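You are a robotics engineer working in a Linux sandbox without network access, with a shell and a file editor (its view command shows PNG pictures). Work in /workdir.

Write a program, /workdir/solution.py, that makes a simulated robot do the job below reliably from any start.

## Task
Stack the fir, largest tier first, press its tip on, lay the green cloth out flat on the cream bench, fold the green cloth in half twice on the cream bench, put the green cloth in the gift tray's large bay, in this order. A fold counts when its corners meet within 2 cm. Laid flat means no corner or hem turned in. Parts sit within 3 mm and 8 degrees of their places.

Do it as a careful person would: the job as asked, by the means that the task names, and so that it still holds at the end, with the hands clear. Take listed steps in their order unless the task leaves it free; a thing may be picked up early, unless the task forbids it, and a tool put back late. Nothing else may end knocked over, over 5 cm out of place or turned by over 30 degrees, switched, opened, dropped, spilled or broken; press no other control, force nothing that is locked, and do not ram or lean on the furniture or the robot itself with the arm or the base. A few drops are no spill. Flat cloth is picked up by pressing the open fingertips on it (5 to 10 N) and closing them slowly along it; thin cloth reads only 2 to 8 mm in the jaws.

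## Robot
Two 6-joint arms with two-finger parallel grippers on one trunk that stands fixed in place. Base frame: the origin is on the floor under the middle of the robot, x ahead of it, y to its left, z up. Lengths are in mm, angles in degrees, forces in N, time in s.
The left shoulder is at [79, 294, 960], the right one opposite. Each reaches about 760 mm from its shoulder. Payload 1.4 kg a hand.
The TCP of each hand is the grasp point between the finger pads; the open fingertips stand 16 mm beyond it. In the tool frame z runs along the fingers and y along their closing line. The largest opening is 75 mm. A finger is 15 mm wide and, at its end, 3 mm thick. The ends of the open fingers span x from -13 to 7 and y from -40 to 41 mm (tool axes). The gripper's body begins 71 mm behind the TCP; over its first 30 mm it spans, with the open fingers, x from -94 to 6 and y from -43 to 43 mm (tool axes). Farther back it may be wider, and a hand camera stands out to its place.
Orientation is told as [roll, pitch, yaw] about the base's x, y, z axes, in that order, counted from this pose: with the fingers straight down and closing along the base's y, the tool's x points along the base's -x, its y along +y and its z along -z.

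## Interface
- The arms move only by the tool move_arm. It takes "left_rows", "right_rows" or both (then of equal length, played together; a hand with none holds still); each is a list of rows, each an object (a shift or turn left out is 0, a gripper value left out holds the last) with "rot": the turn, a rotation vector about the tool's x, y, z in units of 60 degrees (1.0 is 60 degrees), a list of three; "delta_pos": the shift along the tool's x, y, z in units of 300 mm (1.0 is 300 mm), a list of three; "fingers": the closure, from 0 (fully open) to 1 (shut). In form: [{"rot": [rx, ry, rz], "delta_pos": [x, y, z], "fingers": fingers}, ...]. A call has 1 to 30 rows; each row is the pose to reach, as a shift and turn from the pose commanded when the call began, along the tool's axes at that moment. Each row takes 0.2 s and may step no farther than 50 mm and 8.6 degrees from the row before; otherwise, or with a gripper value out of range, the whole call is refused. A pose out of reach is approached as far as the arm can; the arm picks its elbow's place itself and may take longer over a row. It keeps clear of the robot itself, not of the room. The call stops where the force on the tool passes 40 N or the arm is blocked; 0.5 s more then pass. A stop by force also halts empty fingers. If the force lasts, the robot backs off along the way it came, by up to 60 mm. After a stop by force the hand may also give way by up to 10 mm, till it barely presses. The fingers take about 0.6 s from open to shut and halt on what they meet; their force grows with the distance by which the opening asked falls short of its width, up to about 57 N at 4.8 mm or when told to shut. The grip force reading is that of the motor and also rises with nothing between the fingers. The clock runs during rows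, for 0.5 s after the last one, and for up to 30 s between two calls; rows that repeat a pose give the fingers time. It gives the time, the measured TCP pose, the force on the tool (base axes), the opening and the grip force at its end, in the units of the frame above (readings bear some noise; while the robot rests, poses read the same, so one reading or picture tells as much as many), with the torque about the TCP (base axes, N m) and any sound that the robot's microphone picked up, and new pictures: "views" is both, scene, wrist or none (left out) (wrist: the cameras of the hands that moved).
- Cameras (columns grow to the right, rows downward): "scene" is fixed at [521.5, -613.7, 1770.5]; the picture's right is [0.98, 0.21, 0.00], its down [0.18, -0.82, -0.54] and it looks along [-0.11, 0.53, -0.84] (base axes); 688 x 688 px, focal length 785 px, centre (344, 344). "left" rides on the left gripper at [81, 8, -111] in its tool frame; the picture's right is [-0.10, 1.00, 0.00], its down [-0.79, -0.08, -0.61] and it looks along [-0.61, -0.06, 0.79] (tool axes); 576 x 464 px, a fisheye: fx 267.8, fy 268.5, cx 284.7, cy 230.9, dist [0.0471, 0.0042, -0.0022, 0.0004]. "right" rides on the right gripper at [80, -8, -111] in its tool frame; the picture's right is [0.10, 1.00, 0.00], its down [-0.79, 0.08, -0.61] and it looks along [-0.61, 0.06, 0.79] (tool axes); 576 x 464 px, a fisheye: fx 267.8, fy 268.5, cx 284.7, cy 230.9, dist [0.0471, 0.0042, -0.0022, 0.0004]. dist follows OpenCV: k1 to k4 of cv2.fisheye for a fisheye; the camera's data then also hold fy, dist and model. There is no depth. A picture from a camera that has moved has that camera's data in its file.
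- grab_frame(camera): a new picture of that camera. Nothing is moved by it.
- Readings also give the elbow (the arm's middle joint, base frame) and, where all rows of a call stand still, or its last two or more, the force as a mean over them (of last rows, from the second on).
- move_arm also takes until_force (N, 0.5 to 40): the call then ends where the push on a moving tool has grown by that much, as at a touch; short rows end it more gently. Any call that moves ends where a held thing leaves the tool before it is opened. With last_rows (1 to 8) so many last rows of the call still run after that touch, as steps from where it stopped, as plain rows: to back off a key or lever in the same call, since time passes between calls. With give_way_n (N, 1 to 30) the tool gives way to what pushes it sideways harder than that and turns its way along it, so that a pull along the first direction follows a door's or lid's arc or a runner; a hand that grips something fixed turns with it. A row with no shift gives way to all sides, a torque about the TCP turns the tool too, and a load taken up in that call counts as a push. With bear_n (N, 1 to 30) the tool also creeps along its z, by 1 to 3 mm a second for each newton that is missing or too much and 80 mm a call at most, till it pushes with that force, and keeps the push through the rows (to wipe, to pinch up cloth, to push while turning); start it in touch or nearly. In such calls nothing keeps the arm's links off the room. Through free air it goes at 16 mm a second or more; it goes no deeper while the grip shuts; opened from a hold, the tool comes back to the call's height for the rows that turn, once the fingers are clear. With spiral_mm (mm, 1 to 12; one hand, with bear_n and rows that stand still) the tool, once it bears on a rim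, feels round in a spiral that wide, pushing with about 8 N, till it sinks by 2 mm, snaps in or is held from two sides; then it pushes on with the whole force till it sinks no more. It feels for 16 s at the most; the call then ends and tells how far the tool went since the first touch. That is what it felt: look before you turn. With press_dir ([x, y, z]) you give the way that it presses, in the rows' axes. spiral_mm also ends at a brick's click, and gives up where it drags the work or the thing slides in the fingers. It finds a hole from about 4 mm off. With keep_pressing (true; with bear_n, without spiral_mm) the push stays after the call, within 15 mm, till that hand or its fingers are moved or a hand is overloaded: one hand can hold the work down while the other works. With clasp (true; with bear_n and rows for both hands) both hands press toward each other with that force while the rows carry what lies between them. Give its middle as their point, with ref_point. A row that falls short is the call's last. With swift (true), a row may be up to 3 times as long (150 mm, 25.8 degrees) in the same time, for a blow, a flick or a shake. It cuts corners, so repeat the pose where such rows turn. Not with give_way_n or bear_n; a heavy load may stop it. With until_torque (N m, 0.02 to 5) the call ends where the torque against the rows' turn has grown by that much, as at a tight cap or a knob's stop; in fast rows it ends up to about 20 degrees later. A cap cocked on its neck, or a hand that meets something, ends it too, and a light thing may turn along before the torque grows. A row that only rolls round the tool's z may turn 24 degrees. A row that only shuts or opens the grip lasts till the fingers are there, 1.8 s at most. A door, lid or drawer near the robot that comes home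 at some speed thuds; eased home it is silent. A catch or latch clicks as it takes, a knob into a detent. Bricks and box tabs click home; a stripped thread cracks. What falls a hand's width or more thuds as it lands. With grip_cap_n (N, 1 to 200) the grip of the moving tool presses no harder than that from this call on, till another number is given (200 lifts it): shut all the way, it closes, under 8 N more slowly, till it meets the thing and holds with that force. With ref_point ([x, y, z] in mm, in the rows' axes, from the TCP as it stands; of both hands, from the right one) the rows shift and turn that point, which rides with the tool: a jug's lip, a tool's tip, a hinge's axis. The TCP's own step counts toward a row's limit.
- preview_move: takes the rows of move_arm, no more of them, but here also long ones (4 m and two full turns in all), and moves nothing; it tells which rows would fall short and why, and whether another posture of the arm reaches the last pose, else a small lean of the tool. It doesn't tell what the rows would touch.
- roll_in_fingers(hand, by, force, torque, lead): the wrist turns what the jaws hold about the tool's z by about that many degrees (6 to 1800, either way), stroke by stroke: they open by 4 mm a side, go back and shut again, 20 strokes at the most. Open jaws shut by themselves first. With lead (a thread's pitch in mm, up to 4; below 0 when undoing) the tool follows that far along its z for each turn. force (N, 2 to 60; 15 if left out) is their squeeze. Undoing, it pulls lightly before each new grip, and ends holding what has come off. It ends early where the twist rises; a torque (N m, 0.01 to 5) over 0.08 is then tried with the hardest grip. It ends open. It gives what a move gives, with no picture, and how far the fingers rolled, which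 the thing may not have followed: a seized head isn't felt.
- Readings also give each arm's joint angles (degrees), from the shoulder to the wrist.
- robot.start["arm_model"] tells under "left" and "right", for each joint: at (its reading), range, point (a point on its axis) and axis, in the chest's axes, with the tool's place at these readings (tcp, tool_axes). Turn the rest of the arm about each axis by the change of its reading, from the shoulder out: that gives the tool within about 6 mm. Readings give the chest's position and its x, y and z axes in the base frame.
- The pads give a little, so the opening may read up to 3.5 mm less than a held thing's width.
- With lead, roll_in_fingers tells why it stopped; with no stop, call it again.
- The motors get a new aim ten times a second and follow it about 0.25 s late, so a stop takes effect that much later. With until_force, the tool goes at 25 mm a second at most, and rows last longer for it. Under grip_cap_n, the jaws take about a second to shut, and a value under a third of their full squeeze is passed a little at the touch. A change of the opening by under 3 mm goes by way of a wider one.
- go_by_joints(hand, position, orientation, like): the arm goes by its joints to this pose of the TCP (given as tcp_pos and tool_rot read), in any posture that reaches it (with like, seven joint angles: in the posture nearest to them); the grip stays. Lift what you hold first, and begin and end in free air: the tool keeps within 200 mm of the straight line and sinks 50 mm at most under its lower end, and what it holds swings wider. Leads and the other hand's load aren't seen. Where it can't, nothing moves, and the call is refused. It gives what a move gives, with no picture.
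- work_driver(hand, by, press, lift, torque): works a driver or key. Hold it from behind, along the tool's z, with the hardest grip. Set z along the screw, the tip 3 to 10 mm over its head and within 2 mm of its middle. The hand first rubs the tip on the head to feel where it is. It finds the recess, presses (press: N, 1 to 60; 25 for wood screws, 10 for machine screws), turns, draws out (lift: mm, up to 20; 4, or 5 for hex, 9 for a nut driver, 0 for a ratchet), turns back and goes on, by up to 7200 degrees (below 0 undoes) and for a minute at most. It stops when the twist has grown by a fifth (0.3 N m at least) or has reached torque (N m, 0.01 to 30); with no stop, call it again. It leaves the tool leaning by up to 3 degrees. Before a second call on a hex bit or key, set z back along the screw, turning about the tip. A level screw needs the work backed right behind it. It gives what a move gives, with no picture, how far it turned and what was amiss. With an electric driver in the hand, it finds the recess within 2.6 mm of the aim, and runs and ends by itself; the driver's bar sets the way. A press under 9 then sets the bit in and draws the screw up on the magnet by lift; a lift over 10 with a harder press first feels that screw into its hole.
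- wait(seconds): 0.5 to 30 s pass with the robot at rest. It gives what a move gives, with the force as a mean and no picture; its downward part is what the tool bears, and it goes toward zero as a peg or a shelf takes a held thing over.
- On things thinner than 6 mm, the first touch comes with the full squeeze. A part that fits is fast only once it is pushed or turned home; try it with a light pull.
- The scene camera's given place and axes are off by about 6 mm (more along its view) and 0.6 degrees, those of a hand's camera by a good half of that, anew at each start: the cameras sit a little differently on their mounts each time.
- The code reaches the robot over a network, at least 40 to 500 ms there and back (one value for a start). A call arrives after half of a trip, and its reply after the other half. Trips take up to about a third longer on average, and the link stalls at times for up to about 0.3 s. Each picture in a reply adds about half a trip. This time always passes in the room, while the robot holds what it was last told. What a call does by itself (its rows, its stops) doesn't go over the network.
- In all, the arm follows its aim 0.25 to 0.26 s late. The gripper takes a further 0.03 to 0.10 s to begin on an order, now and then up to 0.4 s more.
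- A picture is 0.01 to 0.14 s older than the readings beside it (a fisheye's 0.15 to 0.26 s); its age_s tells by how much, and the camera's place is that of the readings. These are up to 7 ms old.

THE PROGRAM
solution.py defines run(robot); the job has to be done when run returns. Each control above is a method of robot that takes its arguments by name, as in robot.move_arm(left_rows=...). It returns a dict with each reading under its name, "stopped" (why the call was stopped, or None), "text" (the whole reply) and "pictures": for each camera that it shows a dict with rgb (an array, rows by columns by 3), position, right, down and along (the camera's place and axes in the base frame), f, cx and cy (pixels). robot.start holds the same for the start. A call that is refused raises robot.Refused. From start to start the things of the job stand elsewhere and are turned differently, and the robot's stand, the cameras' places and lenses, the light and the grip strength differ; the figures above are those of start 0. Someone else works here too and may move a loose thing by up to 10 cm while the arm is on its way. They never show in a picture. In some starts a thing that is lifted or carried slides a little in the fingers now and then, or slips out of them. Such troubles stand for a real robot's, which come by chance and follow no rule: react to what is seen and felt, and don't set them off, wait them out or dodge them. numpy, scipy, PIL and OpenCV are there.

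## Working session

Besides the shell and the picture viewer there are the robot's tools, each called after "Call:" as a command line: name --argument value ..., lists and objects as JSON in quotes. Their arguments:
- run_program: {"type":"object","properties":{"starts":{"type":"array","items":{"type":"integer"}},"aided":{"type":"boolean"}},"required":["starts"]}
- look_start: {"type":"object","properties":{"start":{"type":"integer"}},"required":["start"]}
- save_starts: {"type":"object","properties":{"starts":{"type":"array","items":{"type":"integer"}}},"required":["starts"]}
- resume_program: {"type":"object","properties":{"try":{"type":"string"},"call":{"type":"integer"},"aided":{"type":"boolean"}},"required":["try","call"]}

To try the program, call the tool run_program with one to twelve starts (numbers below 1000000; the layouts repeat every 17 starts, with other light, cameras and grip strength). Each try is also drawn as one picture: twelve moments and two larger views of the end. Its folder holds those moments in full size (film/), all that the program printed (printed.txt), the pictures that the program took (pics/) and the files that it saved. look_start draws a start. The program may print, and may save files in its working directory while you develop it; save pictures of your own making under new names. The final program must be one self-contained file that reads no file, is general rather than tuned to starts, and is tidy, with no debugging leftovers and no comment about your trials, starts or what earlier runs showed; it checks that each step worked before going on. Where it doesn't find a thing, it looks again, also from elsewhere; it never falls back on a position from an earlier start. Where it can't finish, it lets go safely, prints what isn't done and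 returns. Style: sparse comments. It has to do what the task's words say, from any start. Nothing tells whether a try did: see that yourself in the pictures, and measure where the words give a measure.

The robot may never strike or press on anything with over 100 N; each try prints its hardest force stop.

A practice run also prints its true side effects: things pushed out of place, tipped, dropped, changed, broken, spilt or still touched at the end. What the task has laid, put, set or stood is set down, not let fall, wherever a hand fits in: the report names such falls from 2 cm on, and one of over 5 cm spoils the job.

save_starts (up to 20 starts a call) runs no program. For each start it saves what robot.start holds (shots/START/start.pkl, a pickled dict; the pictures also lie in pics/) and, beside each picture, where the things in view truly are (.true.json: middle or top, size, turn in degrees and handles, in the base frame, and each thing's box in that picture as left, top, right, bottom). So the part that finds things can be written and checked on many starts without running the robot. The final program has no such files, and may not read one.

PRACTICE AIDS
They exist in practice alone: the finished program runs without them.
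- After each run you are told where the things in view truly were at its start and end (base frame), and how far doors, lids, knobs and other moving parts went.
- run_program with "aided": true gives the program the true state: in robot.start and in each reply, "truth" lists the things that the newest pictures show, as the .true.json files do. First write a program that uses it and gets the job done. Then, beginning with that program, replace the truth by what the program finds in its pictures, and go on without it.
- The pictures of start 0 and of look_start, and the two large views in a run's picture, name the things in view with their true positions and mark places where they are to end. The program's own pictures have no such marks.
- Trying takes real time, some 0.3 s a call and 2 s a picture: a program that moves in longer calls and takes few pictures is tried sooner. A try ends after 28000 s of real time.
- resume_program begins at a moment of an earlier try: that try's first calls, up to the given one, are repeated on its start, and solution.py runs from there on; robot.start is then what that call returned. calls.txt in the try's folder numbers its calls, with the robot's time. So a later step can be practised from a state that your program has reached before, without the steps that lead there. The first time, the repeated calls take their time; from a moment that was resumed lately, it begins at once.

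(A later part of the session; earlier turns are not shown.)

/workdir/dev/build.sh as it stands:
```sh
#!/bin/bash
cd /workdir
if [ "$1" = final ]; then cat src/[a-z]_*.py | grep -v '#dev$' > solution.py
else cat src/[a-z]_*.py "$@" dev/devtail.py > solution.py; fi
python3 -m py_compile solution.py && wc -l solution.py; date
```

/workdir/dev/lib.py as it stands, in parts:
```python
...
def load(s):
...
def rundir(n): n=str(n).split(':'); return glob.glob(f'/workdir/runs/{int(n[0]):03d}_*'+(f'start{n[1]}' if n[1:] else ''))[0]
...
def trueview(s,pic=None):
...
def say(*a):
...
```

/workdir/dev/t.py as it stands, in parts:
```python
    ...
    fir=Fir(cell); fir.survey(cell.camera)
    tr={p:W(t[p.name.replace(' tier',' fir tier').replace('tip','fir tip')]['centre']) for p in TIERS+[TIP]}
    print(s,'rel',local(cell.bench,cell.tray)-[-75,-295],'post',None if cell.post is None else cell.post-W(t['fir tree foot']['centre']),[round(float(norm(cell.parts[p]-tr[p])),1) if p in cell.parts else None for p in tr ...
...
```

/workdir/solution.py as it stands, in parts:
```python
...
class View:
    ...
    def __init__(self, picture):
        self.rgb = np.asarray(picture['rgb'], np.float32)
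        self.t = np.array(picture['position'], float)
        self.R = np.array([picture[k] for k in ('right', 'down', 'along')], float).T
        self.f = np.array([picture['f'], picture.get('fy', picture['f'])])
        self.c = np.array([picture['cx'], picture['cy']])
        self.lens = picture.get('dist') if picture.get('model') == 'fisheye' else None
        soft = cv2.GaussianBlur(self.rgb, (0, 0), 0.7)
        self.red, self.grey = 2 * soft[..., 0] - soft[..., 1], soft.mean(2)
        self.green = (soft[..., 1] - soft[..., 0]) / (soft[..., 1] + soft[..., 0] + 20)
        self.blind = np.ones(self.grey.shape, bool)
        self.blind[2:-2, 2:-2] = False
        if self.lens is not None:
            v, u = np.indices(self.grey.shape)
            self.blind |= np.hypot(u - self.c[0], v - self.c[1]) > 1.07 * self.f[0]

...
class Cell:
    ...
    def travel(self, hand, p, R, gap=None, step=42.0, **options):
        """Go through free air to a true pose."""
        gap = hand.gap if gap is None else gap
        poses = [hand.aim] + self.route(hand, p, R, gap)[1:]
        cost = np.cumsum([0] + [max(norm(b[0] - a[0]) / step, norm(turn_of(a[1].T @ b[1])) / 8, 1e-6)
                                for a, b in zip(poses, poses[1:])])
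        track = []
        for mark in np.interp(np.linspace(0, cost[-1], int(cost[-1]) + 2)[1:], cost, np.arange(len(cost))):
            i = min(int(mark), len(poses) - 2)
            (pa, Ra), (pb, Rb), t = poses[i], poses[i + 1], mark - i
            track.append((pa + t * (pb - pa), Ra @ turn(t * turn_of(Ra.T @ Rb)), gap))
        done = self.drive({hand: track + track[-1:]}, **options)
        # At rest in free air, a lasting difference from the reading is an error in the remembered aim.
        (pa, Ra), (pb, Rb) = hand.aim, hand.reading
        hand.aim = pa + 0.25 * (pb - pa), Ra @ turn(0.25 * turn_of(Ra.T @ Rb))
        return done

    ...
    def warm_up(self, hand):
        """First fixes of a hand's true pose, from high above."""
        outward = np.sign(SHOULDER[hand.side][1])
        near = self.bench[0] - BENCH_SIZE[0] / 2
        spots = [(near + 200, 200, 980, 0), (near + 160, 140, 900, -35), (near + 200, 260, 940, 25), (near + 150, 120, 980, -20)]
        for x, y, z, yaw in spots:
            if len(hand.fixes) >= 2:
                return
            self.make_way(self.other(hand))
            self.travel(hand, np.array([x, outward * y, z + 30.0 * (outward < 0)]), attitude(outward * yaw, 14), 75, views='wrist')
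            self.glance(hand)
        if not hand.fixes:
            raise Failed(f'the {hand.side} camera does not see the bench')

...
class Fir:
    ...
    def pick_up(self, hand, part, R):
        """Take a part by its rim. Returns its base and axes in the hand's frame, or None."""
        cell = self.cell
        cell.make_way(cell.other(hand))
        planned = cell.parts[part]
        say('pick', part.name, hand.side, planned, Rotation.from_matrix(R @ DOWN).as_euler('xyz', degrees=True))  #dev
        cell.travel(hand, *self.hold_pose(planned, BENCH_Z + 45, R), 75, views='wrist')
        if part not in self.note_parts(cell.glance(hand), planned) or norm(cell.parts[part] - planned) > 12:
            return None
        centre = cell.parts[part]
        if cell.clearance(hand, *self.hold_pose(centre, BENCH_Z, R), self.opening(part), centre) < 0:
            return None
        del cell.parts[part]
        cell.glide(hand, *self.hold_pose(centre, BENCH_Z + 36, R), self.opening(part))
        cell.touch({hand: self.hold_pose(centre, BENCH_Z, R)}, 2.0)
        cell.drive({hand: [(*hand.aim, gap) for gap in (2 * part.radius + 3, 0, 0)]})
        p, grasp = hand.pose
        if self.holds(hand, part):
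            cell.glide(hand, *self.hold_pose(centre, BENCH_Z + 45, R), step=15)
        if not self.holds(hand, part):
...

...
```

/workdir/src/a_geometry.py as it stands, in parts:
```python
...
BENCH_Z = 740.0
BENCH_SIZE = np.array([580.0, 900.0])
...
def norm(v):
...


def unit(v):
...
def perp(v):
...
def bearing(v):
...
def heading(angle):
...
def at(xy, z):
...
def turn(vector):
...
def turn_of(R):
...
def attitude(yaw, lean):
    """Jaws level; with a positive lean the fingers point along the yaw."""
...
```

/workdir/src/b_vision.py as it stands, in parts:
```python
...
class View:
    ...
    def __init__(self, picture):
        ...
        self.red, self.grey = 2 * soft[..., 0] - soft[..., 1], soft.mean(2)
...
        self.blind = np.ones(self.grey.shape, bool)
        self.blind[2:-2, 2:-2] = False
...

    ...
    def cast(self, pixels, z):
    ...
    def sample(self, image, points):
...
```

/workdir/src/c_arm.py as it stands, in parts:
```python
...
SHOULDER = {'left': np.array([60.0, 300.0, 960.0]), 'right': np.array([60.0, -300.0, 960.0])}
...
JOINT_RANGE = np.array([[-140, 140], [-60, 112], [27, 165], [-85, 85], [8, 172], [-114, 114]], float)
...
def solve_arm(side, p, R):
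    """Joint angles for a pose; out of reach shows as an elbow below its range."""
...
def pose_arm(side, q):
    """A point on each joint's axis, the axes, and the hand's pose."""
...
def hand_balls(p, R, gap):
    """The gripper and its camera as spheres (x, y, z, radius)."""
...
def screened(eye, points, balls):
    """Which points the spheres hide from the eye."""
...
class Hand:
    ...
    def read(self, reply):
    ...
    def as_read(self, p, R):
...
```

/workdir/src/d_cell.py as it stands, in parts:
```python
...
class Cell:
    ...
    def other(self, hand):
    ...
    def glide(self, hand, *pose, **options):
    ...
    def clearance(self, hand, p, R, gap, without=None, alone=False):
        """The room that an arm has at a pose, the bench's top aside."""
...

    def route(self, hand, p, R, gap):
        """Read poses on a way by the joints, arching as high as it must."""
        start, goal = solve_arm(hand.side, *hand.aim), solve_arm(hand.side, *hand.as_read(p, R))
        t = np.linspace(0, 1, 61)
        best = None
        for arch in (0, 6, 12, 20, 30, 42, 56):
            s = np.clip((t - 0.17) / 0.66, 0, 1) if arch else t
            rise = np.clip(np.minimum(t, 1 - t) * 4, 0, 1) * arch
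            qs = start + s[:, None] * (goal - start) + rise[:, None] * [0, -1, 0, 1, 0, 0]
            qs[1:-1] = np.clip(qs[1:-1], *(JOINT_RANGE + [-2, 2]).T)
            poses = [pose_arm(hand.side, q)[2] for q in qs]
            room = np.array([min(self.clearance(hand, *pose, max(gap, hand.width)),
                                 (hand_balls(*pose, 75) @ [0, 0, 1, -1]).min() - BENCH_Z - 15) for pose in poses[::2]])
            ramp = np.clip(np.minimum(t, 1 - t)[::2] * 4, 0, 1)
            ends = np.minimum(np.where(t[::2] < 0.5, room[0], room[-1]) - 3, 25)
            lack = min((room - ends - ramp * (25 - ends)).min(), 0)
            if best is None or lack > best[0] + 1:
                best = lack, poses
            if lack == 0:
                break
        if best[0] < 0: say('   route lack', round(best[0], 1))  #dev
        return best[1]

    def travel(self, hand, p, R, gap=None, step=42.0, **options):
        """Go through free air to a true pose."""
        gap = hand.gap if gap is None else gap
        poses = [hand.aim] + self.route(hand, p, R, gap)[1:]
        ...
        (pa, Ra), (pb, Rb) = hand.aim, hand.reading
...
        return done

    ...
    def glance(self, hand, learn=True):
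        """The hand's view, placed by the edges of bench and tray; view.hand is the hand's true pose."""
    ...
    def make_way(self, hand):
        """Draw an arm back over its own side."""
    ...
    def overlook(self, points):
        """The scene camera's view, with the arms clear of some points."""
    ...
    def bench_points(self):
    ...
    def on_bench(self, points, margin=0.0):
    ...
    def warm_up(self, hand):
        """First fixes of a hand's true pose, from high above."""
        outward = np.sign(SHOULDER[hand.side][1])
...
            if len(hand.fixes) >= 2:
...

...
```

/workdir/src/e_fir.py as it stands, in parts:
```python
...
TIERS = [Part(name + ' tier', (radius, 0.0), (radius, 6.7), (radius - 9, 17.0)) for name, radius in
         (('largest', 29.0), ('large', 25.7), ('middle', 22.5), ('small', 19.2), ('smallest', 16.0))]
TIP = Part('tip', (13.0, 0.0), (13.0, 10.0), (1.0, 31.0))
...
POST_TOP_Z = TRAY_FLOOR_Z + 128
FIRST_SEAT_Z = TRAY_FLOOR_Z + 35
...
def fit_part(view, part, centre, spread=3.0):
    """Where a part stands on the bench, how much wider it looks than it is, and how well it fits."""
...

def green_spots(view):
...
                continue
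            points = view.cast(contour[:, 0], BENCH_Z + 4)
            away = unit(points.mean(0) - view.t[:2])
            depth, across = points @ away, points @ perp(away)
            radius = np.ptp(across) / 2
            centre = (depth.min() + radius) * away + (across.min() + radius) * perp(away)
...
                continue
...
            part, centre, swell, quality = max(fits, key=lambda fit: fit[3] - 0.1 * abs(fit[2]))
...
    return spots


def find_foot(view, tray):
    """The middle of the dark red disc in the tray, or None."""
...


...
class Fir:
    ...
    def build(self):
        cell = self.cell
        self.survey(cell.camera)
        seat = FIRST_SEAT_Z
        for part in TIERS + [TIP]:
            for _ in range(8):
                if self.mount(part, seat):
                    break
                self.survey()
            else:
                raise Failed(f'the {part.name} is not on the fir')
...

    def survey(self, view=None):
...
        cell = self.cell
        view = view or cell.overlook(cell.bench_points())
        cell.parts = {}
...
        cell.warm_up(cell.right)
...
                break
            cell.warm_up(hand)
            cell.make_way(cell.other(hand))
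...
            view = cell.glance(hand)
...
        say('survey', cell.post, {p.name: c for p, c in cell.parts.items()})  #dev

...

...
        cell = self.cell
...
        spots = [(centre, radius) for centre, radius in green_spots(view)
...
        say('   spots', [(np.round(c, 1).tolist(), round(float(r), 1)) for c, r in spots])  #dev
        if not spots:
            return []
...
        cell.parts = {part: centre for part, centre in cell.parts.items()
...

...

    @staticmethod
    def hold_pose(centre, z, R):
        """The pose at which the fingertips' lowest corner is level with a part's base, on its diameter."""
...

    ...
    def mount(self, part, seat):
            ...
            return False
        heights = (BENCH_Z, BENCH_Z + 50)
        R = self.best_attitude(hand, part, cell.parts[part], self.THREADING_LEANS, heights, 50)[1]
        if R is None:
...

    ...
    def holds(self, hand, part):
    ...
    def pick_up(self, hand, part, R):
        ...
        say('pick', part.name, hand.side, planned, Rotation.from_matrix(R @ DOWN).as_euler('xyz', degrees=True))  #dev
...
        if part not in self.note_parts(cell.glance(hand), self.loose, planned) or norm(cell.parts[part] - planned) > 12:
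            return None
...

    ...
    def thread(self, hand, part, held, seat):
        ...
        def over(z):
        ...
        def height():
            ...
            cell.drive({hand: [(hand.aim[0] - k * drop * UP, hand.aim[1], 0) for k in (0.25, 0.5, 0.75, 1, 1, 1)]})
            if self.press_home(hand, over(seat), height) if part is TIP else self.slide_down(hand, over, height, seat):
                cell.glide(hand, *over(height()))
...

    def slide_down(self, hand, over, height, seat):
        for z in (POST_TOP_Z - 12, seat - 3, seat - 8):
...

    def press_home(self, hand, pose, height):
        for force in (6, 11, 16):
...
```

```bash
cd /workdir; python3 - <<'E'
p='src/b_vision.py'; s=open(p).read()
s=s.replace("""        self.green = (soft[..., 1] - soft[..., 0]) / (soft[..., 1] + soft[..., 0] + 20)
""","""        tint = (soft[..., 1] + 1) / (soft[..., 0] + 1)
        pale = (self.grey >= np.percentile(self.grey, 70)) & (np.abs(tint - 0.98) < 0.09)
        balanced = soft[..., 0] * (np.median(tint[pale]) if pale.any() else 1)
        self.green = (soft[..., 1] - balanced) / (soft[..., 1] + balanced + 20)
""")
open(p,'w').write(s)
p='src/e_fir.py'; s=open(p).read()
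a=s.index("def green_spots"); b=s.index("def find_foot")
s=s[:a]+'''def green_spots(view):
    """Middle and radius of each small round green thing, taken to stand on the bench."""
    spots, green = [], cv2.GaussianBlur(view.green, (0, 0), 1.0)
    # The higher levels part neighbours that touch in the picture; the cloth's squares are too pale for them.
    for level, core in ((0.06, 0.17), (0.2, 0.33), (0.3, 0.35)):
        for contour in cv2.findContours(np.uint8(green > level), cv2.RETR_EXTERNAL, cv2.CHAIN_APPROX_NONE)[0]:
            if len(contour) < 16 or cv2.contourArea(contour) < 30:
                continue
            points = view.cast(contour[:, 0], BENCH_Z + 4)
            away = unit(points.mean(0) - view.t[:2])
            depth, across = points @ away, points @ perp(away)
            radius = np.ptp(across) / 2
            centre = (depth.min() + radius) * away + (across.min() + radius) * perp(away)
            if not 9 < radius < 38 or np.ptp(depth) > 130 or any(norm(centre - spot) < 15 for spot, _ in spots):
                continue
            fits = [(part, *fit_part(view, part, centre)) for part in TIERS + [TIP] if -9.1 < part.radius - radius < 5]
            part, centre, swell, quality = max(fits, key=lambda fit: fit[3] - 0.1 * abs(fit[2]))
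            inside = cv2.fillPoly(np.zeros(green.shape, np.uint8), [contour], 1) > 0
            if quality > 0.6 and np.percentile(green[inside], 85) > core:
                spots.append((centre, part.radius + swell + 0.4))
    return spots


'''+s[b:]
a=s.index("    def survey"); b=s.index("    @staticmethod\n    def hold_pose")
s=s[:a]+'''    def survey(self, view=None):
        """Find the foot and the loose parts; a hand looks for what the scene camera misses."""
        cell = self.cell
        view = view or cell.overlook(cell.bench_points())
        cell.parts = {}
        self.note_foot(view)
        self.note_parts(view, self.loose)
        cell.warm_up(cell.right)
        for hand, x, y, lean in ((cell.right, 400, -80, 22), (cell.right, 300, -200, 0), (cell.right, 420, -330, 25),
                                 (cell.left, 380, 60, 15), (cell.left, 380, 280, 15)):
            missing = [part for part in self.loose if part not in cell.parts]
            if not missing and cell.post is not None:
                break
            cell.warm_up(hand)
            cell.make_way(cell.other(hand))
            p = np.array([x, cell.bench[1] + y, 940.0])
            cell.travel(hand, p, attitude(bearing(p - SHOULDER[hand.side]), lean), 75, views='wrist')
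            view = cell.glance(hand)
            self.note_foot(view)
            self.note_parts(view, missing)
        say('survey', cell.post, {p.name: c for p, c in cell.parts.items()})  #dev

    def note_foot(self, view):
        if self.cell.post is None:
            self.cell.post = find_foot(view, self.cell.tray)

    def note_parts(self, view, parts, near=None):
        """Tell some parts in a view by their size. Returns those seen."""
        cell = self.cell
        taken = [centre for part, centre in cell.parts.items() if part not in parts]
        spots = [(centre, radius) for centre, radius in green_spots(view)
                 if cell.on_bench(centre, -10) and (near is None or norm(centre - near) < 130)
                 and all(norm(centre - other) > 25 for other in taken) and not self.behind_post(view, centre)]
        say('   spots', [(np.round(c, 1).tolist(), round(float(r), 1)) for c, r in spots])  #dev
        if not spots:
            return []
        misfit = np.array([[abs(part.radius - radius) / (3 if norm(cell.parts.get(part, 0) - centre) < 15 else 1)
                            for centre, radius in spots] for part in parts])
        seen = {parts[i]: spots[j][0] for i, j in zip(*linear_sum_assignment(np.minimum(misfit, 3) ** 2))
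                if misfit[i, j] < (2.5 if near is None else 1.2)}
        cell.parts = {part: centre for part, centre in cell.parts.items()
                      if all(norm(centre - other) > 15 for other in seen.values())} | seen
        return list(seen)

    def behind_post(self, view, centre):
        if self.cell.post is None:
            return False
        stack = np.array([[*self.cell.post, FIRST_SEAT_Z + 17 * k, 8] for k in range(7 - len(self.loose))])
        return screened(view.t, at(centre, BENCH_Z + 8), stack)

'''+s[b:]
s=s.replace("""        self.survey(cell.camera)
        cell.warm_up(cell.right)
""","""        self.survey(cell.camera)
""")
s=s.replace("""        cell.travel(hand, *self.hold_pose(planned, BENCH_Z + 45, R), 75, views='wrist')
        if part not in self.note_parts(cell.glance(hand), planned) or""","""        cell.travel(hand, *self.hold_pose(planned, BENCH_Z + 45 + max(0, -70 * R[2, 0]), R), 75, views='wrist')
        if part not in self.note_parts(cell.glance(hand), self.loose, planned) or""")
open(p,'w').write(s)
p='src/d_cell.py'; s=open(p).read()
s=s.replace("hand.aim = pa + 0.25 * (pb - pa), Ra @ turn(0.25 * turn_of(Ra.T @ Rb))","hand.aim = pa + 0.2 * np.clip(pb - pa, -3, 3), Ra @ turn(0.2 * np.clip(turn_of(Ra.T @ Rb), -1, 1))")
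s=s.replace("""        near = self.bench[0] - BENCH_SIZE[0] / 2
        spots = [(near + 200, 200, 980, 0), (near + 160, 140, 900, -35), (near + 200, 260, 940, 25), (near + 150, 120, 980, -20)]
        for x, y, z, yaw in spots:""","""        for x, y, z, yaw in ((410, 200, 980, 0), (380, 140, 900, -35), (410, 260, 940, 25), (370, 120, 980, -20)):""")
open(p,'w').write(s)
E
cd dev; cat > t2.py <<'E'
from lib import *
for s in range(17):
    d,t=load(s); v=trueview(s); t0=time.time()
    tr={p:np.array(t[p.name.replace(' tier',' fir tier').replace('tip','fir tip')]['centre'][:2]) for p in TIERS+[TIP]}
    sp=green_spots(v); out=[]
    for p,c in tr.items():
        k=[(round(float(norm(c-a)),1),round(float(r-p.radius),1)) for a,r in sp if norm(c-a)<12]; out.append(k[0] if k else None)
    print(s,out,'extra',len(sp)-sum(o is not None for o in out),round(time.time()-t0,1))
E
python3 t2.py; cd ..; dev/build.sh
```

```text
0 [(0.8, 0.2), (1.6, 0.3), (1.7, 0.0), (1.7, 0.1), (1.4, -0.0), (0.4, -0.2)] extra 0 0.8
1 [(2.2, -0.2), (1.8, -0.0), (1.5, -0.0), (1.8, -0.4), (1.0, -0.4), (0.3, -0.7)] extra 1 0.3
2 [(1.5, -0.2), (2.5, -0.3), (1.6, -0.3), (2.9, -0.6), (2.0, -0.6), (1.2, -0.8)] extra 0 0.2
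3 [(1.8, -0.0), (1.8, -0.0), (1.3, -0.2), (1.3, -0.1), (2.2, -0.3), (0.2, -0.6)] extra 0 0.9
4 [(1.6, -0.3), (2.4, -0.3), (7.0, -6.8), (2.1, -0.4), (1.9, -0.6), (0.3, -1.0)] extra 0 1.2
5 [(2.7, -0.2), (2.9, -0.2), (2.4, -0.3), (1.8, -0.4), (2.4, -0.5), (0.2, -0.8)] extra 0 1.1
6 [(1.8, -0.0), (1.4, -0.2), (1.5, -0.0), (1.2, 0.1), (1.7, -0.0), (0.3, -0.6)] extra 1 0.5
7 [(2.2, -0.0), (1.8, 0.0), (2.2, -0.2), (1.3, -0.1), (1.9, -0.3), (0.3, -0.5)] extra 0 1.3
8 [(2.0, -0.7), (2.5, -0.6), (1.8, -0.7), (1.3, -0.7), (1.8, -1.0), (1.4, -1.1)] extra 0 0.8
9 [(0.7, 0.1), (1.3, 0.1), (0.7, -0.4), (1.2, -0.0), (0.6, -0.1), (0.6, -0.4)] extra 0 0.2
10 [(1.9, -0.6), (1.6, -0.2), (1.5, -0.6), (1.3, -0.5), (1.5, -0.8), (0.6, -1.2)] extra 0 1.2
11 [(1.4, -0.1), (1.0, 0.1), (1.6, -0.2), (2.0, -0.1), (1.4, -0.1), (0.3, -0.6)] extra 0 0.8
12 [(1.8, -0.1), (2.2, -0.1), (1.4, -0.3), (2.6, -0.1), (1.9, -0.3), (0.7, -0.7)] extra 3 1.3
13 [(1.7, -0.3), (1.7, -0.2), (1.9, -0.4), (1.5, -0.4), (2.0, -0.4), (0.2, -1.0)] extra 5 1.4
14 [(1.4, -0.1), (1.7, -0.1), (0.9, -0.3), (1.2, -0.3), (1.3, -0.5), (0.2, -0.6)] extra 0 0.2
15 [(0.9, 0.0), (2.3, -0.0), (0.8, -0.1), (1.5, -0.2), (1.6, -0.5), (0.7, -0.4)] extra 0 0.2
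16 [(1.1, -0.1), (2.3, 0.1), (1.8, -0.2), (2.1, -0.1), (1.3, -0.2), None] extra 4 1.4
1152 solution.py
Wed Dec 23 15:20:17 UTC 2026
```

```bash
cd /workdir; python3 - <<'E'
p='src/e_fir.py'; s=open(p).read()
s=s.replace("((0.06, 0.17), (0.2, 0.33), (0.3, 0.35))","((0.06, 0.17), (0.14, 0.35), (0.3, 0.37))")
s=s.replace("if quality > 0.6 and np.percentile(green[inside], 85) > core:","if quality > 0.6 and np.percentile(green[inside], 85) > core and view.blind[inside].mean() < 0.3:")
open(p,'w').write(s)
E
cd dev; python3 t2.py | grep -E "None|extra [1-9]"; cd ..; dev/build.sh
```

```text
1 [(2.2, -0.2), (1.8, -0.0), (1.5, -0.0), (1.8, -0.4), (1.0, -0.4), (0.3, -0.7)] extra 1 0.8
6 [(1.8, -0.0), (1.4, -0.2), (1.5, -0.0), (1.2, 0.1), (1.7, -0.0), (0.3, -0.6)] extra 1 0.5
16 [(1.1, -0.1), (2.3, 0.1), (1.8, -0.2), (2.1, -0.1), (1.3, -0.2), None] extra 0 0.6
1152 solution.py
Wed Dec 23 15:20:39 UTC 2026
```

Call:
run_program --starts '[7,15,16]' --aided true

```text
start 7: the program ran to its end; ended at 216 s after 127 calls; force stops 0; side effects: none; picture: runs/008_start7/film.png
truly, at the start (base frame, mm): largest fir tier middle [641.0, -30.0, 748.0], turned -56.0 degrees; large fir tier middle [544.0, 17.0, 748.0], turned 99.0 degrees; middle fir tier middle [354.0, -75.0, 748.0], turned 154.0 degrees; small fir tier middle [446.0, 55.0, 748.0], turned 50.0 degrees; smallest fir tier middle [513.0, -57.0, 748.0], turned 66.0 degrees; fir tip middle [325.0, 54.0, 755.0], turned -18.0 degrees; green cloth middle [519.0, 316.0, 742.0], its own corners [[353.0, 448.0, 741.0], [595.0, 290.0, 742.0], [705.0, 203.0, 741.0], [567.0, 345.0, 741.0]], 65% lying open; cream bench top [557.0, 55.0, 740.0], turned -90.0 degrees; gift tray's large bay top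 [532.0, -240.0, 745.0], turned -90.0 degrees; fir tree foot middle [367.0, -190.0, 809.0], turned -90.0 degrees; gift tray middle [482.0, -240.0, 755.0], turned -90.0 degrees
truly, at the end (base frame, mm): largest fir tier middle [368.0, -192.0, 787.0], turned -79.0 degrees; large fir tier middle [368.0, -192.0, 804.0], turned 85.0 degrees; middle fir tier middle [368.0, -192.0, 821.0], turned 145.0 degrees; small fir tier middle [369.0, -192.0, 838.0], turned 6.0 degrees; smallest fir tier middle [369.0, -192.0, 855.0], turned 36.0 degrees; fir tip middle [369.0, -192.0, 879.0], turned -62.0 degrees; green cloth middle [519.0, 316.0, 742.0], its own corners [[353.0, 448.0, 741.0], [595.0, 290.0, 742.0], [705.0, 203.0, 741.0], [567.0, 345.0, 741.0]], 65% lying open; cream bench top [557.0, 55.0, 740.0], turned -90.0 degrees; gift tray's large bay top [532.0, -240.0, 745.0], turned -90.0 degrees; fir tree foot middle [369.0, -192.0, 809.0], turned -90.0 degrees; gift tray middle [482.0, -240.0, 755.0], turned -90.0 degrees

start 15: the program ran to its end; ended at 257 s after 155 calls; force stops 0; side effects: none; picture: runs/008_start15/film.png
truly, at the start (base frame, mm): largest fir tier middle [401.0, -59.0, 748.0], turned -110.0 degrees; large fir tier middle [649.0, 43.0, 748.0], turned -144.0 degrees; middle fir tier middle [311.0, -34.0, 748.0], turned 90.0 degrees; small fir tier middle [550.0, 18.0, 748.0], turned -8.0 degrees; smallest fir tier middle [448.0, 33.0, 748.0], turned 122.0 degrees; fir tip middle [616.0, -72.0, 755.0], turned -136.0 degrees; green cloth middle [543.0, 252.0, 742.0], its own corners [[352.0, 344.0, 741.0], [623.0, 245.0, 742.0], [750.0, 185.0, 741.0], [583.0, 292.0, 741.0]], 65% lying open; cream bench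 top [557.0, 55.0, 740.0], turned -90.0 degrees; gift tray's large bay top [532.0, -240.0, 745.0], turned -90.0 degrees; fir tree foot middle [367.0, -190.0, 809.0], turned -90.0 degrees; gift tray middle [482.0, -240.0, 755.0], turned -90.0 degrees
truly, at the end (base frame, mm): largest fir tier middle [368.0, -193.0, 787.0], turned -125.0 degrees; large fir tier middle [368.0, -193.0, 804.0], turned 163.0 degrees; middle fir tier middle [368.0, -193.0, 821.0], turned 84.0 degrees; small fir tier middle [368.0, -192.0, 838.0], turned 17.0 degrees; smallest fir tier middle [368.0, -192.0, 855.0], turned 73.0 degrees; fir tip middle [368.0, -192.0, 879.0], turned 171.0 degrees; green cloth middle [543.0, 252.0, 742.0], its own corners [[352.0, 344.0, 741.0], [623.0, 245.0, 742.0], [750.0, 185.0, 741.0], [583.0, 292.0, 741.0]], 65% lying open; cream bench top [557.0, 55.0, 740.0], turned -90.0 degrees; gift tray's large bay top [532.0, -240.0, 745.0], turned -90.0 degrees; fir tree foot middle [368.0, -192.0, 809.0], turned -90.0 degrees; gift tray middle [482.0, -240.0, 755.0], turned -90.0 degrees

start 16: the program ran to its end; ended at 327 s after 184 calls; force stops 0; side effects: none; picture: runs/008_start16/film.png
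truly, at the start (base frame, mm): largest fir tier middle [330.0, -145.0, 748.0], turned 59.0 degrees; large fir tier middle [505.0, -100.0, 748.0], turned -123.0 degrees; middle fir tier middle [244.0, -79.0, 748.0], turned -62.0 degrees; small fir tier middle [335.0, -59.0, 748.0], turned 7.0 degrees; smallest fir tier middle [427.0, -69.0, 748.0], turned -146.0 degrees; fir tip middle [202.0, -183.0, 755.0], turned -64.0 degrees; green cloth middle [446.0, 168.0, 742.0], its own corners [[269.0, 287.0, 741.0], [523.0, 149.0, 742.0], [640.0, 70.0, 741.0], [491.0, 201.0, 741.0]], 64% lying open; cream bench top [457.0, -45.0, 740.0], turned -90.0 degrees; gift tray's large bay top [432.0, -340.0, 745.0], turned -90.0 degrees; fir tree foot middle [267.0, -290.0, 809.0], turned -90.0 degrees; gift tray middle [382.0, -340.0, 755.0], turned -90.0 degrees
truly, at the end (base frame, mm): largest fir tier middle [261.0, -298.0, 787.0], turned 23.0 degrees; large fir tier middle [262.0, -298.0, 804.0], turned 157.0 degrees; middle fir tier middle [261.0, -298.0, 821.0], turned -99.0 degrees; small fir tier middle [261.0, -298.0, 838.0], turned -31.0 degrees; smallest fir tier middle [262.0, -299.0, 855.0], turned 153.0 degrees; fir tip middle [262.0, -298.0, 880.0], turned -63.0 degrees; green cloth middle [446.0, 168.0, 742.0], its own corners [[269.0, 287.0, 741.0], [523.0, 149.0, 742.0], [640.0, 70.0, 741.0], [491.0, 201.0, 741.0]], 64% lying open; cream bench top [457.0, -45.0, 740.0], turned -90.0 degrees; gift tray's large bay top [432.0, -341.0, 745.0], turned -90.0 degrees; fir tree foot middle [262.0, -298.0, 809.0], turned -89.0 degrees; gift tray middle [382.0, -341.0, 755.0], turned -90.0 degrees
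```

```bash
cd /workdir; for d in $(ls -d runs/* | tail -3); do echo $d; grep -E "^(pick|fetch|Trace|cpu)|heard|stopped|lack|held|post top" $d/say.txt | cut -c1-170; done
```

```text
runs/008_start15
pick largest tier right [410.2 -59.7] [0. 21. 104.5]
   held [-4.7 -0. 0. ] [-0.2 -0.4 0.4] 0.97
   post top [375.3 -191.5] from [374.8 -190.6] 0.3 1.0 -0.09
fetch large tier left [491.3 -79.4]
pick large tier left [660.3 41.2] [0. -42. -23.3]
pick large tier right [491.3 -79.4] [0. 17. 117.1]
   held [-4.1 0. 0.2] [0.2 -1.5 0.3] 0.97
   post top [375.6 -191.2] from [375.3 -191.5] 0.3 1.0 -0.18
pick middle tier right [320.8 -34.2] [0. 21. 95.5]
   held [-4.4 0. 0.2] [0.2 -1.3 0.3] 0.94
   post top [376.3 -191.4] from [375.6 -191.2] 0.3 1.0 -0.06
fetch small tier right [511.3 -79.6]
pick small tier right [560.6 16.4] [-0. -28. 32.3]
   route lack -0.5
pick small tier right [511.3 -79.6] [0. 21. 116.]
   held [-3.4 -0. 0.6] [-0. 0. 0.1] 1.0
   post top [376.3 -191.7] from [376.3 -191.4] 0.3 1.0 -0.07
pick smallest tier right [458.3 31. ] [0. 21. 139.7]
   held [-3.9 -0. 0.4] [0.6 -0.6 -0.1] 1.0
   post top [376.5 -192.3] from [376.3 -191.7] 0.3 1.0 -0.07
fetch tip right [551.3 -79.9]
pick tip right [625.4 -75.2] [-0. -36. -8.3]
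pick tip right [551.3 -79.9] [0. 21. 134.1]
   held [-3.8 -0. 0.4] [0.2 -0.7 -0.3] 0.94
   post top [376. -192.6] from [376.5 -192.3] 0.3 1.0 -0.22
  . 152 r t 254.4 n 6 [375.5 -192.7 862. ] e [2.4 -12.2 11.4] F [1. 0. 10.1] w 24.5 {'heard': 'snap'}
cpu 20.802358705000003
runs/008_start16
pick largest tier right [333.4 -146.9] [0. 21. 89.3]
   route lack -0.2
   held [-3.6 0. 0.5] [-1. -1. 0.5] 0.94
   post top [271.7 -290. ] from [271.1 -292.7] 0.3 1.0 -0.43
pick large tier right [508.6 -101.2] [0. 17. 133.9]
   held [-3.9 0. 0.3] [-0.4 -0.3 0.5] 0.94
   post top [271.7 -291.2] from [271.7 -290. ] 0.3 1.0 -0.34
pick middle tier right [246.2 -82.2] [0. 21. 89.5]
   held [-5.3 -0. -0.2] [-1.3 -2. 0.3] 0.94
   post top [270.8 -292.3] from [271.7 -291.2] 0.3 1.0 -0.32
pick small tier right [342.1 -56.2] [0. 21. 90.8]
   held [-3.6 -0. 0.5] [0.1 0.5 0.3] 0.94
   post top [270.2 -294. ] from [270.8 -292.3] 0.3 1.0 -0.22
   route lack -0.3
   held [-3.6 -0. 0.5] [0.3 0.3 0.3] 0.92
   post top [268.4 -295.3] from [270.2 -294. ] 0.3 1.0 -0.16
pick smallest tier right [435.3 -66.1] [-0. 21. 111.9]
   held [-3.1 -0. 0.7] [0. -0.3 -0. ] 1.0
   post top [267.8 -296.8] from [268.4 -295.3] 0.3 1.0 -0.23
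pick tip right [206.5 -183.1] [0. 21. 48.6]
   route lack -10.2
  . 96 r t 184.6 n 18 [173.5 -211.4 893.2] e [0. 0. 0.] F [0.3 1.7 -0.7] w 74.9 stopped in row 16 (right hand): the arm was blocked (arm near the robot's body); the comma
pick tip right [206.2 -184.2] [0. 21. 48.4]
   route lack -14.7
  . 110 r t 205.9 n 16 [176.6 -213.1 898.1] e [0. 0. 0.] F [0.2 -0.7 -1.1] w 74.9 stopped in row 14 (right hand): the arm was blocked (arm near the robot's body); the com
pick tip right [206.2 -184.2] [-0. 21. 48.4]
   route lack -14.7
  . 124 r t 227.3 n 16 [181.8 -201.4 877. ] e [0. 0. 0.] F [0. 0. -1.2] w 74.9 stopped in row 15 (right hand): the arm was blocked (arm near the robot's body); the comman
pick tip right [206.1 -184.3] [0. 21. 48.4]
   route lack -14.6
  . 138 r t 248.6 n 16 [183.5 -203.2 881.8] e [0. 0. 0.] F [0.2 0.1 -1.1] w 74.9 stopped in row 15 (right hand): the arm was blocked (arm near the robot's body); the comm
   route lack -7.6
pick tip right [206.2 -184.2] [-0. 21. 48.4]
   route lack -14.4
  . 152 r t 270.8 n 16 [182.4 -212.4 892.3] e [0. 0. 0.] F [0. 0.6 -0.3] w 74.9 stopped in row 14 (right hand): the arm was blocked (arm near the robot's body); the comma
   route lack -8.0
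pick tip right [206.1 -184.3] [0. 21. 48.4]
   route lack -14.4
  . 166 r t 293.0 n 16 [183.9 -205.6 881.5] e [0. 0. 0.] F [0.5 0.4 -1.1] w 74.9 stopped in row 14 (right hand): the arm was blocked (arm near the robot's body); the comm
   held [-4.3 0. 0.2] [0.8 1.3 -0.1] 0.86
   post top [266.3 -297.9] from [267.8 -296.8] 0.3 1.0 -0.21
  . 181 r t 322.7 n 6 [264.3 -300.5 862.7] e [-11.8 -11.4 12.4] F [0.4 1.2 9.3] w 23.0 {'heard': 'snap', 'stops so far': 6}
cpu 23.063454279000002
runs/008_start7
fetch largest tier right [457.5 -40.8]
pick largest tier right [656.4 -32.6] [0. -46. -5.8]
pick largest tier right [457.5 -40.8] [0. 21. 143.1]
   held [-4.4 -0. 0.2] [1.4 -1.9 -0.9] 0.86
   post top [384.5 -194.4] from [384.1 -196.6] 0.3 1.0 -0.14
fetch large tier right [437.5 -41. ]
pick large tier right [559.3 15.1] [-0. -28. 32.3]
pick large tier right [437.5 -41. ] [-0. 17. 104.5]
   held [-3.9 -0. 0.3] [1.2 -2.4 -0.9] 0.92
   post top [385.3 -194.1] from [384.5 -194.4] 0.3 1.0 -0.11
pick middle tier right [369.1 -80.1] [0. 21. 105.4]
   held [-5.5 -0. -0.3] [1.9 -2.4 -1. ] 0.89
   post top [386.3 -193.8] from [385.3 -194.1] 0.3 1.0 -0.29
pick small tier right [460.9 52.5] [0. 21. 141.3]
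   held [-3.8 -0. 0.4] [1.9 -2.8 -0.8] 1.0
   post top [386.4 -194.2] from [386.3 -193.8] 0.3 1.0 -0.09
pick smallest tier right [528.9 -60.1] [0. 21. 127.1]
   held [-5.2 -0. -0.2] [2. -3.1 -0.9] 1.0
   post top [385.7 -194.5] from [386.4 -194.2] 0.3 1.0 -0.28
pick tip right [338.8 48.8] [0. 21. 131.4]
   held [-4.3 -0. 0.2] [1.7 -2.4 -1. ] 0.92
   post top [385.8 -195.4] from [385.7 -194.5] 0.3 0.9583333333333334 0.04
  . 124 r t 212.7 n 7 [385.1 -197.7 869.2] e [2.6 -8.6 10.2] F [0.7 2.8 11.6] w 23.1 {'heard': 'snap'}
cpu 16.506302829
```

```bash
cd /workdir
python3 - <<'E'
p='src/d_cell.py'; s=open(p).read()
a=s.index("    def route("); b=s.index("    def travel(")
s=s[:a]+'''    def route(self, hand, p, R, gap):
        """Read poses on a way by the joints, arching as high and wide as it must."""
        start, goal = solve_arm(hand.side, *hand.aim), solve_arm(hand.side, *hand.as_read(p, R))
        t, rng = np.linspace(0, 1, 61)[:, None], np.random.default_rng(0)
        ramp = np.clip(np.minimum(t, 1 - t) * 4, 0, 1)
        rise = np.array([0, -1, 0, 1, 0, 0])
        detours = [(arch * rise, arch * rise) for arch in (0, 6, 12, 20, 30, 42)]
        detours += list(rng.uniform(5, 35, (70, 2, 1)) * rise + rng.normal(0, [12, 5, 18, 8, 15, 20], (70, 2, 6)))
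        best = None
        for rank, (first, last) in enumerate(detours):
            s = np.clip((t - 0.17) / 0.66, 0, 1) if rank else t
            qs = start + s * (goal - start) + ramp * (first + s * (last - first))
            qs[1:-1] = np.clip(qs[1:-1], *(JOINT_RANGE + [-2, 2]).T)
            poses = [pose_arm(hand.side, q)[2] for q in qs]
            room = np.array([min(self.clearance(hand, *pose, max(gap, hand.width)),
                                 (hand_balls(*pose, 75) @ [0, 0, 1, -1]).min() - BENCH_Z - 15) for pose in poses[::2]])
            ends = np.minimum(np.where(t[::2, 0] < 0.5, room[0], room[-1]) - 3, 25)
            lack = min((room - ends - ramp[::2, 0] * (25 - ends)).min(), 0)
            if best is None or lack > best[0] + 1:
                best = lack, poses
            if best[0] >= -1 - 0.05 * rank:
                break
        if best[0] < -2: say('   route lack', round(best[0], 1))  #dev
        return best[1]

'''+s[b:]
open(p,'w').write(s)
p='src/e_fir.py'; s=open(p).read()
s=s.replace("        heights = (BENCH_Z, BENCH_Z + 50)\n","        heights = (BENCH_Z, BENCH_Z + 45, BENCH_Z + 80)\n")
a=s.index("    def slide_down("); b=s.index("    def press_home(")
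s=s[:a]+'''    def slide_down(self, hand, part, over, height, seat):
        for z in (POST_TOP_Z - 12, seat - 1.5, seat - 6):
            self.cell.glide(hand, *over(z), step=10, rest=2)
            if not self.holds(hand, part) or height() > POST_TOP_Z - 7:
                return False
            if height() < seat + 4:
                break
        return height() < seat + 8

    def seen_seated(self, part, seat):
        """Whether the scene camera sees the part stand out above those under it."""
        cell = self.cell
        away = bearing(cell.post - cell.camera.t[:2]) + np.linspace(-50, 50, 9)
        points = np.vstack([at(cell.post + (part.radius - inset) * heading(away), seat + z) for inset, z in ((6, 9), (11, 16))])
        view = cell.overlook(points)
        say('   seated', part.name, (view.sample(view.green, points) > 0.08).mean())  #dev
        return (view.sample(view.green, points) > 0.08).mean() > 0.6

'''+s[b:]
s=s.replace("self.slide_down(hand, over, height, seat)","self.slide_down(hand, part, over, height, seat)")
s=s.replace("""                if self.mount(part, seat):
                    break
                self.survey()
""","""                felt = self.mount(part, seat)
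                if felt and self.seen_seated(part, seat):
                    break
                self.survey()
                if part not in cell.parts and (felt or part is not TIP and self.seen_seated(part, seat)):
                    break
""")
open(p,'w').write(s)
E
dev/build.sh
```

```text
1166 solution.py
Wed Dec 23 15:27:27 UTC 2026
```

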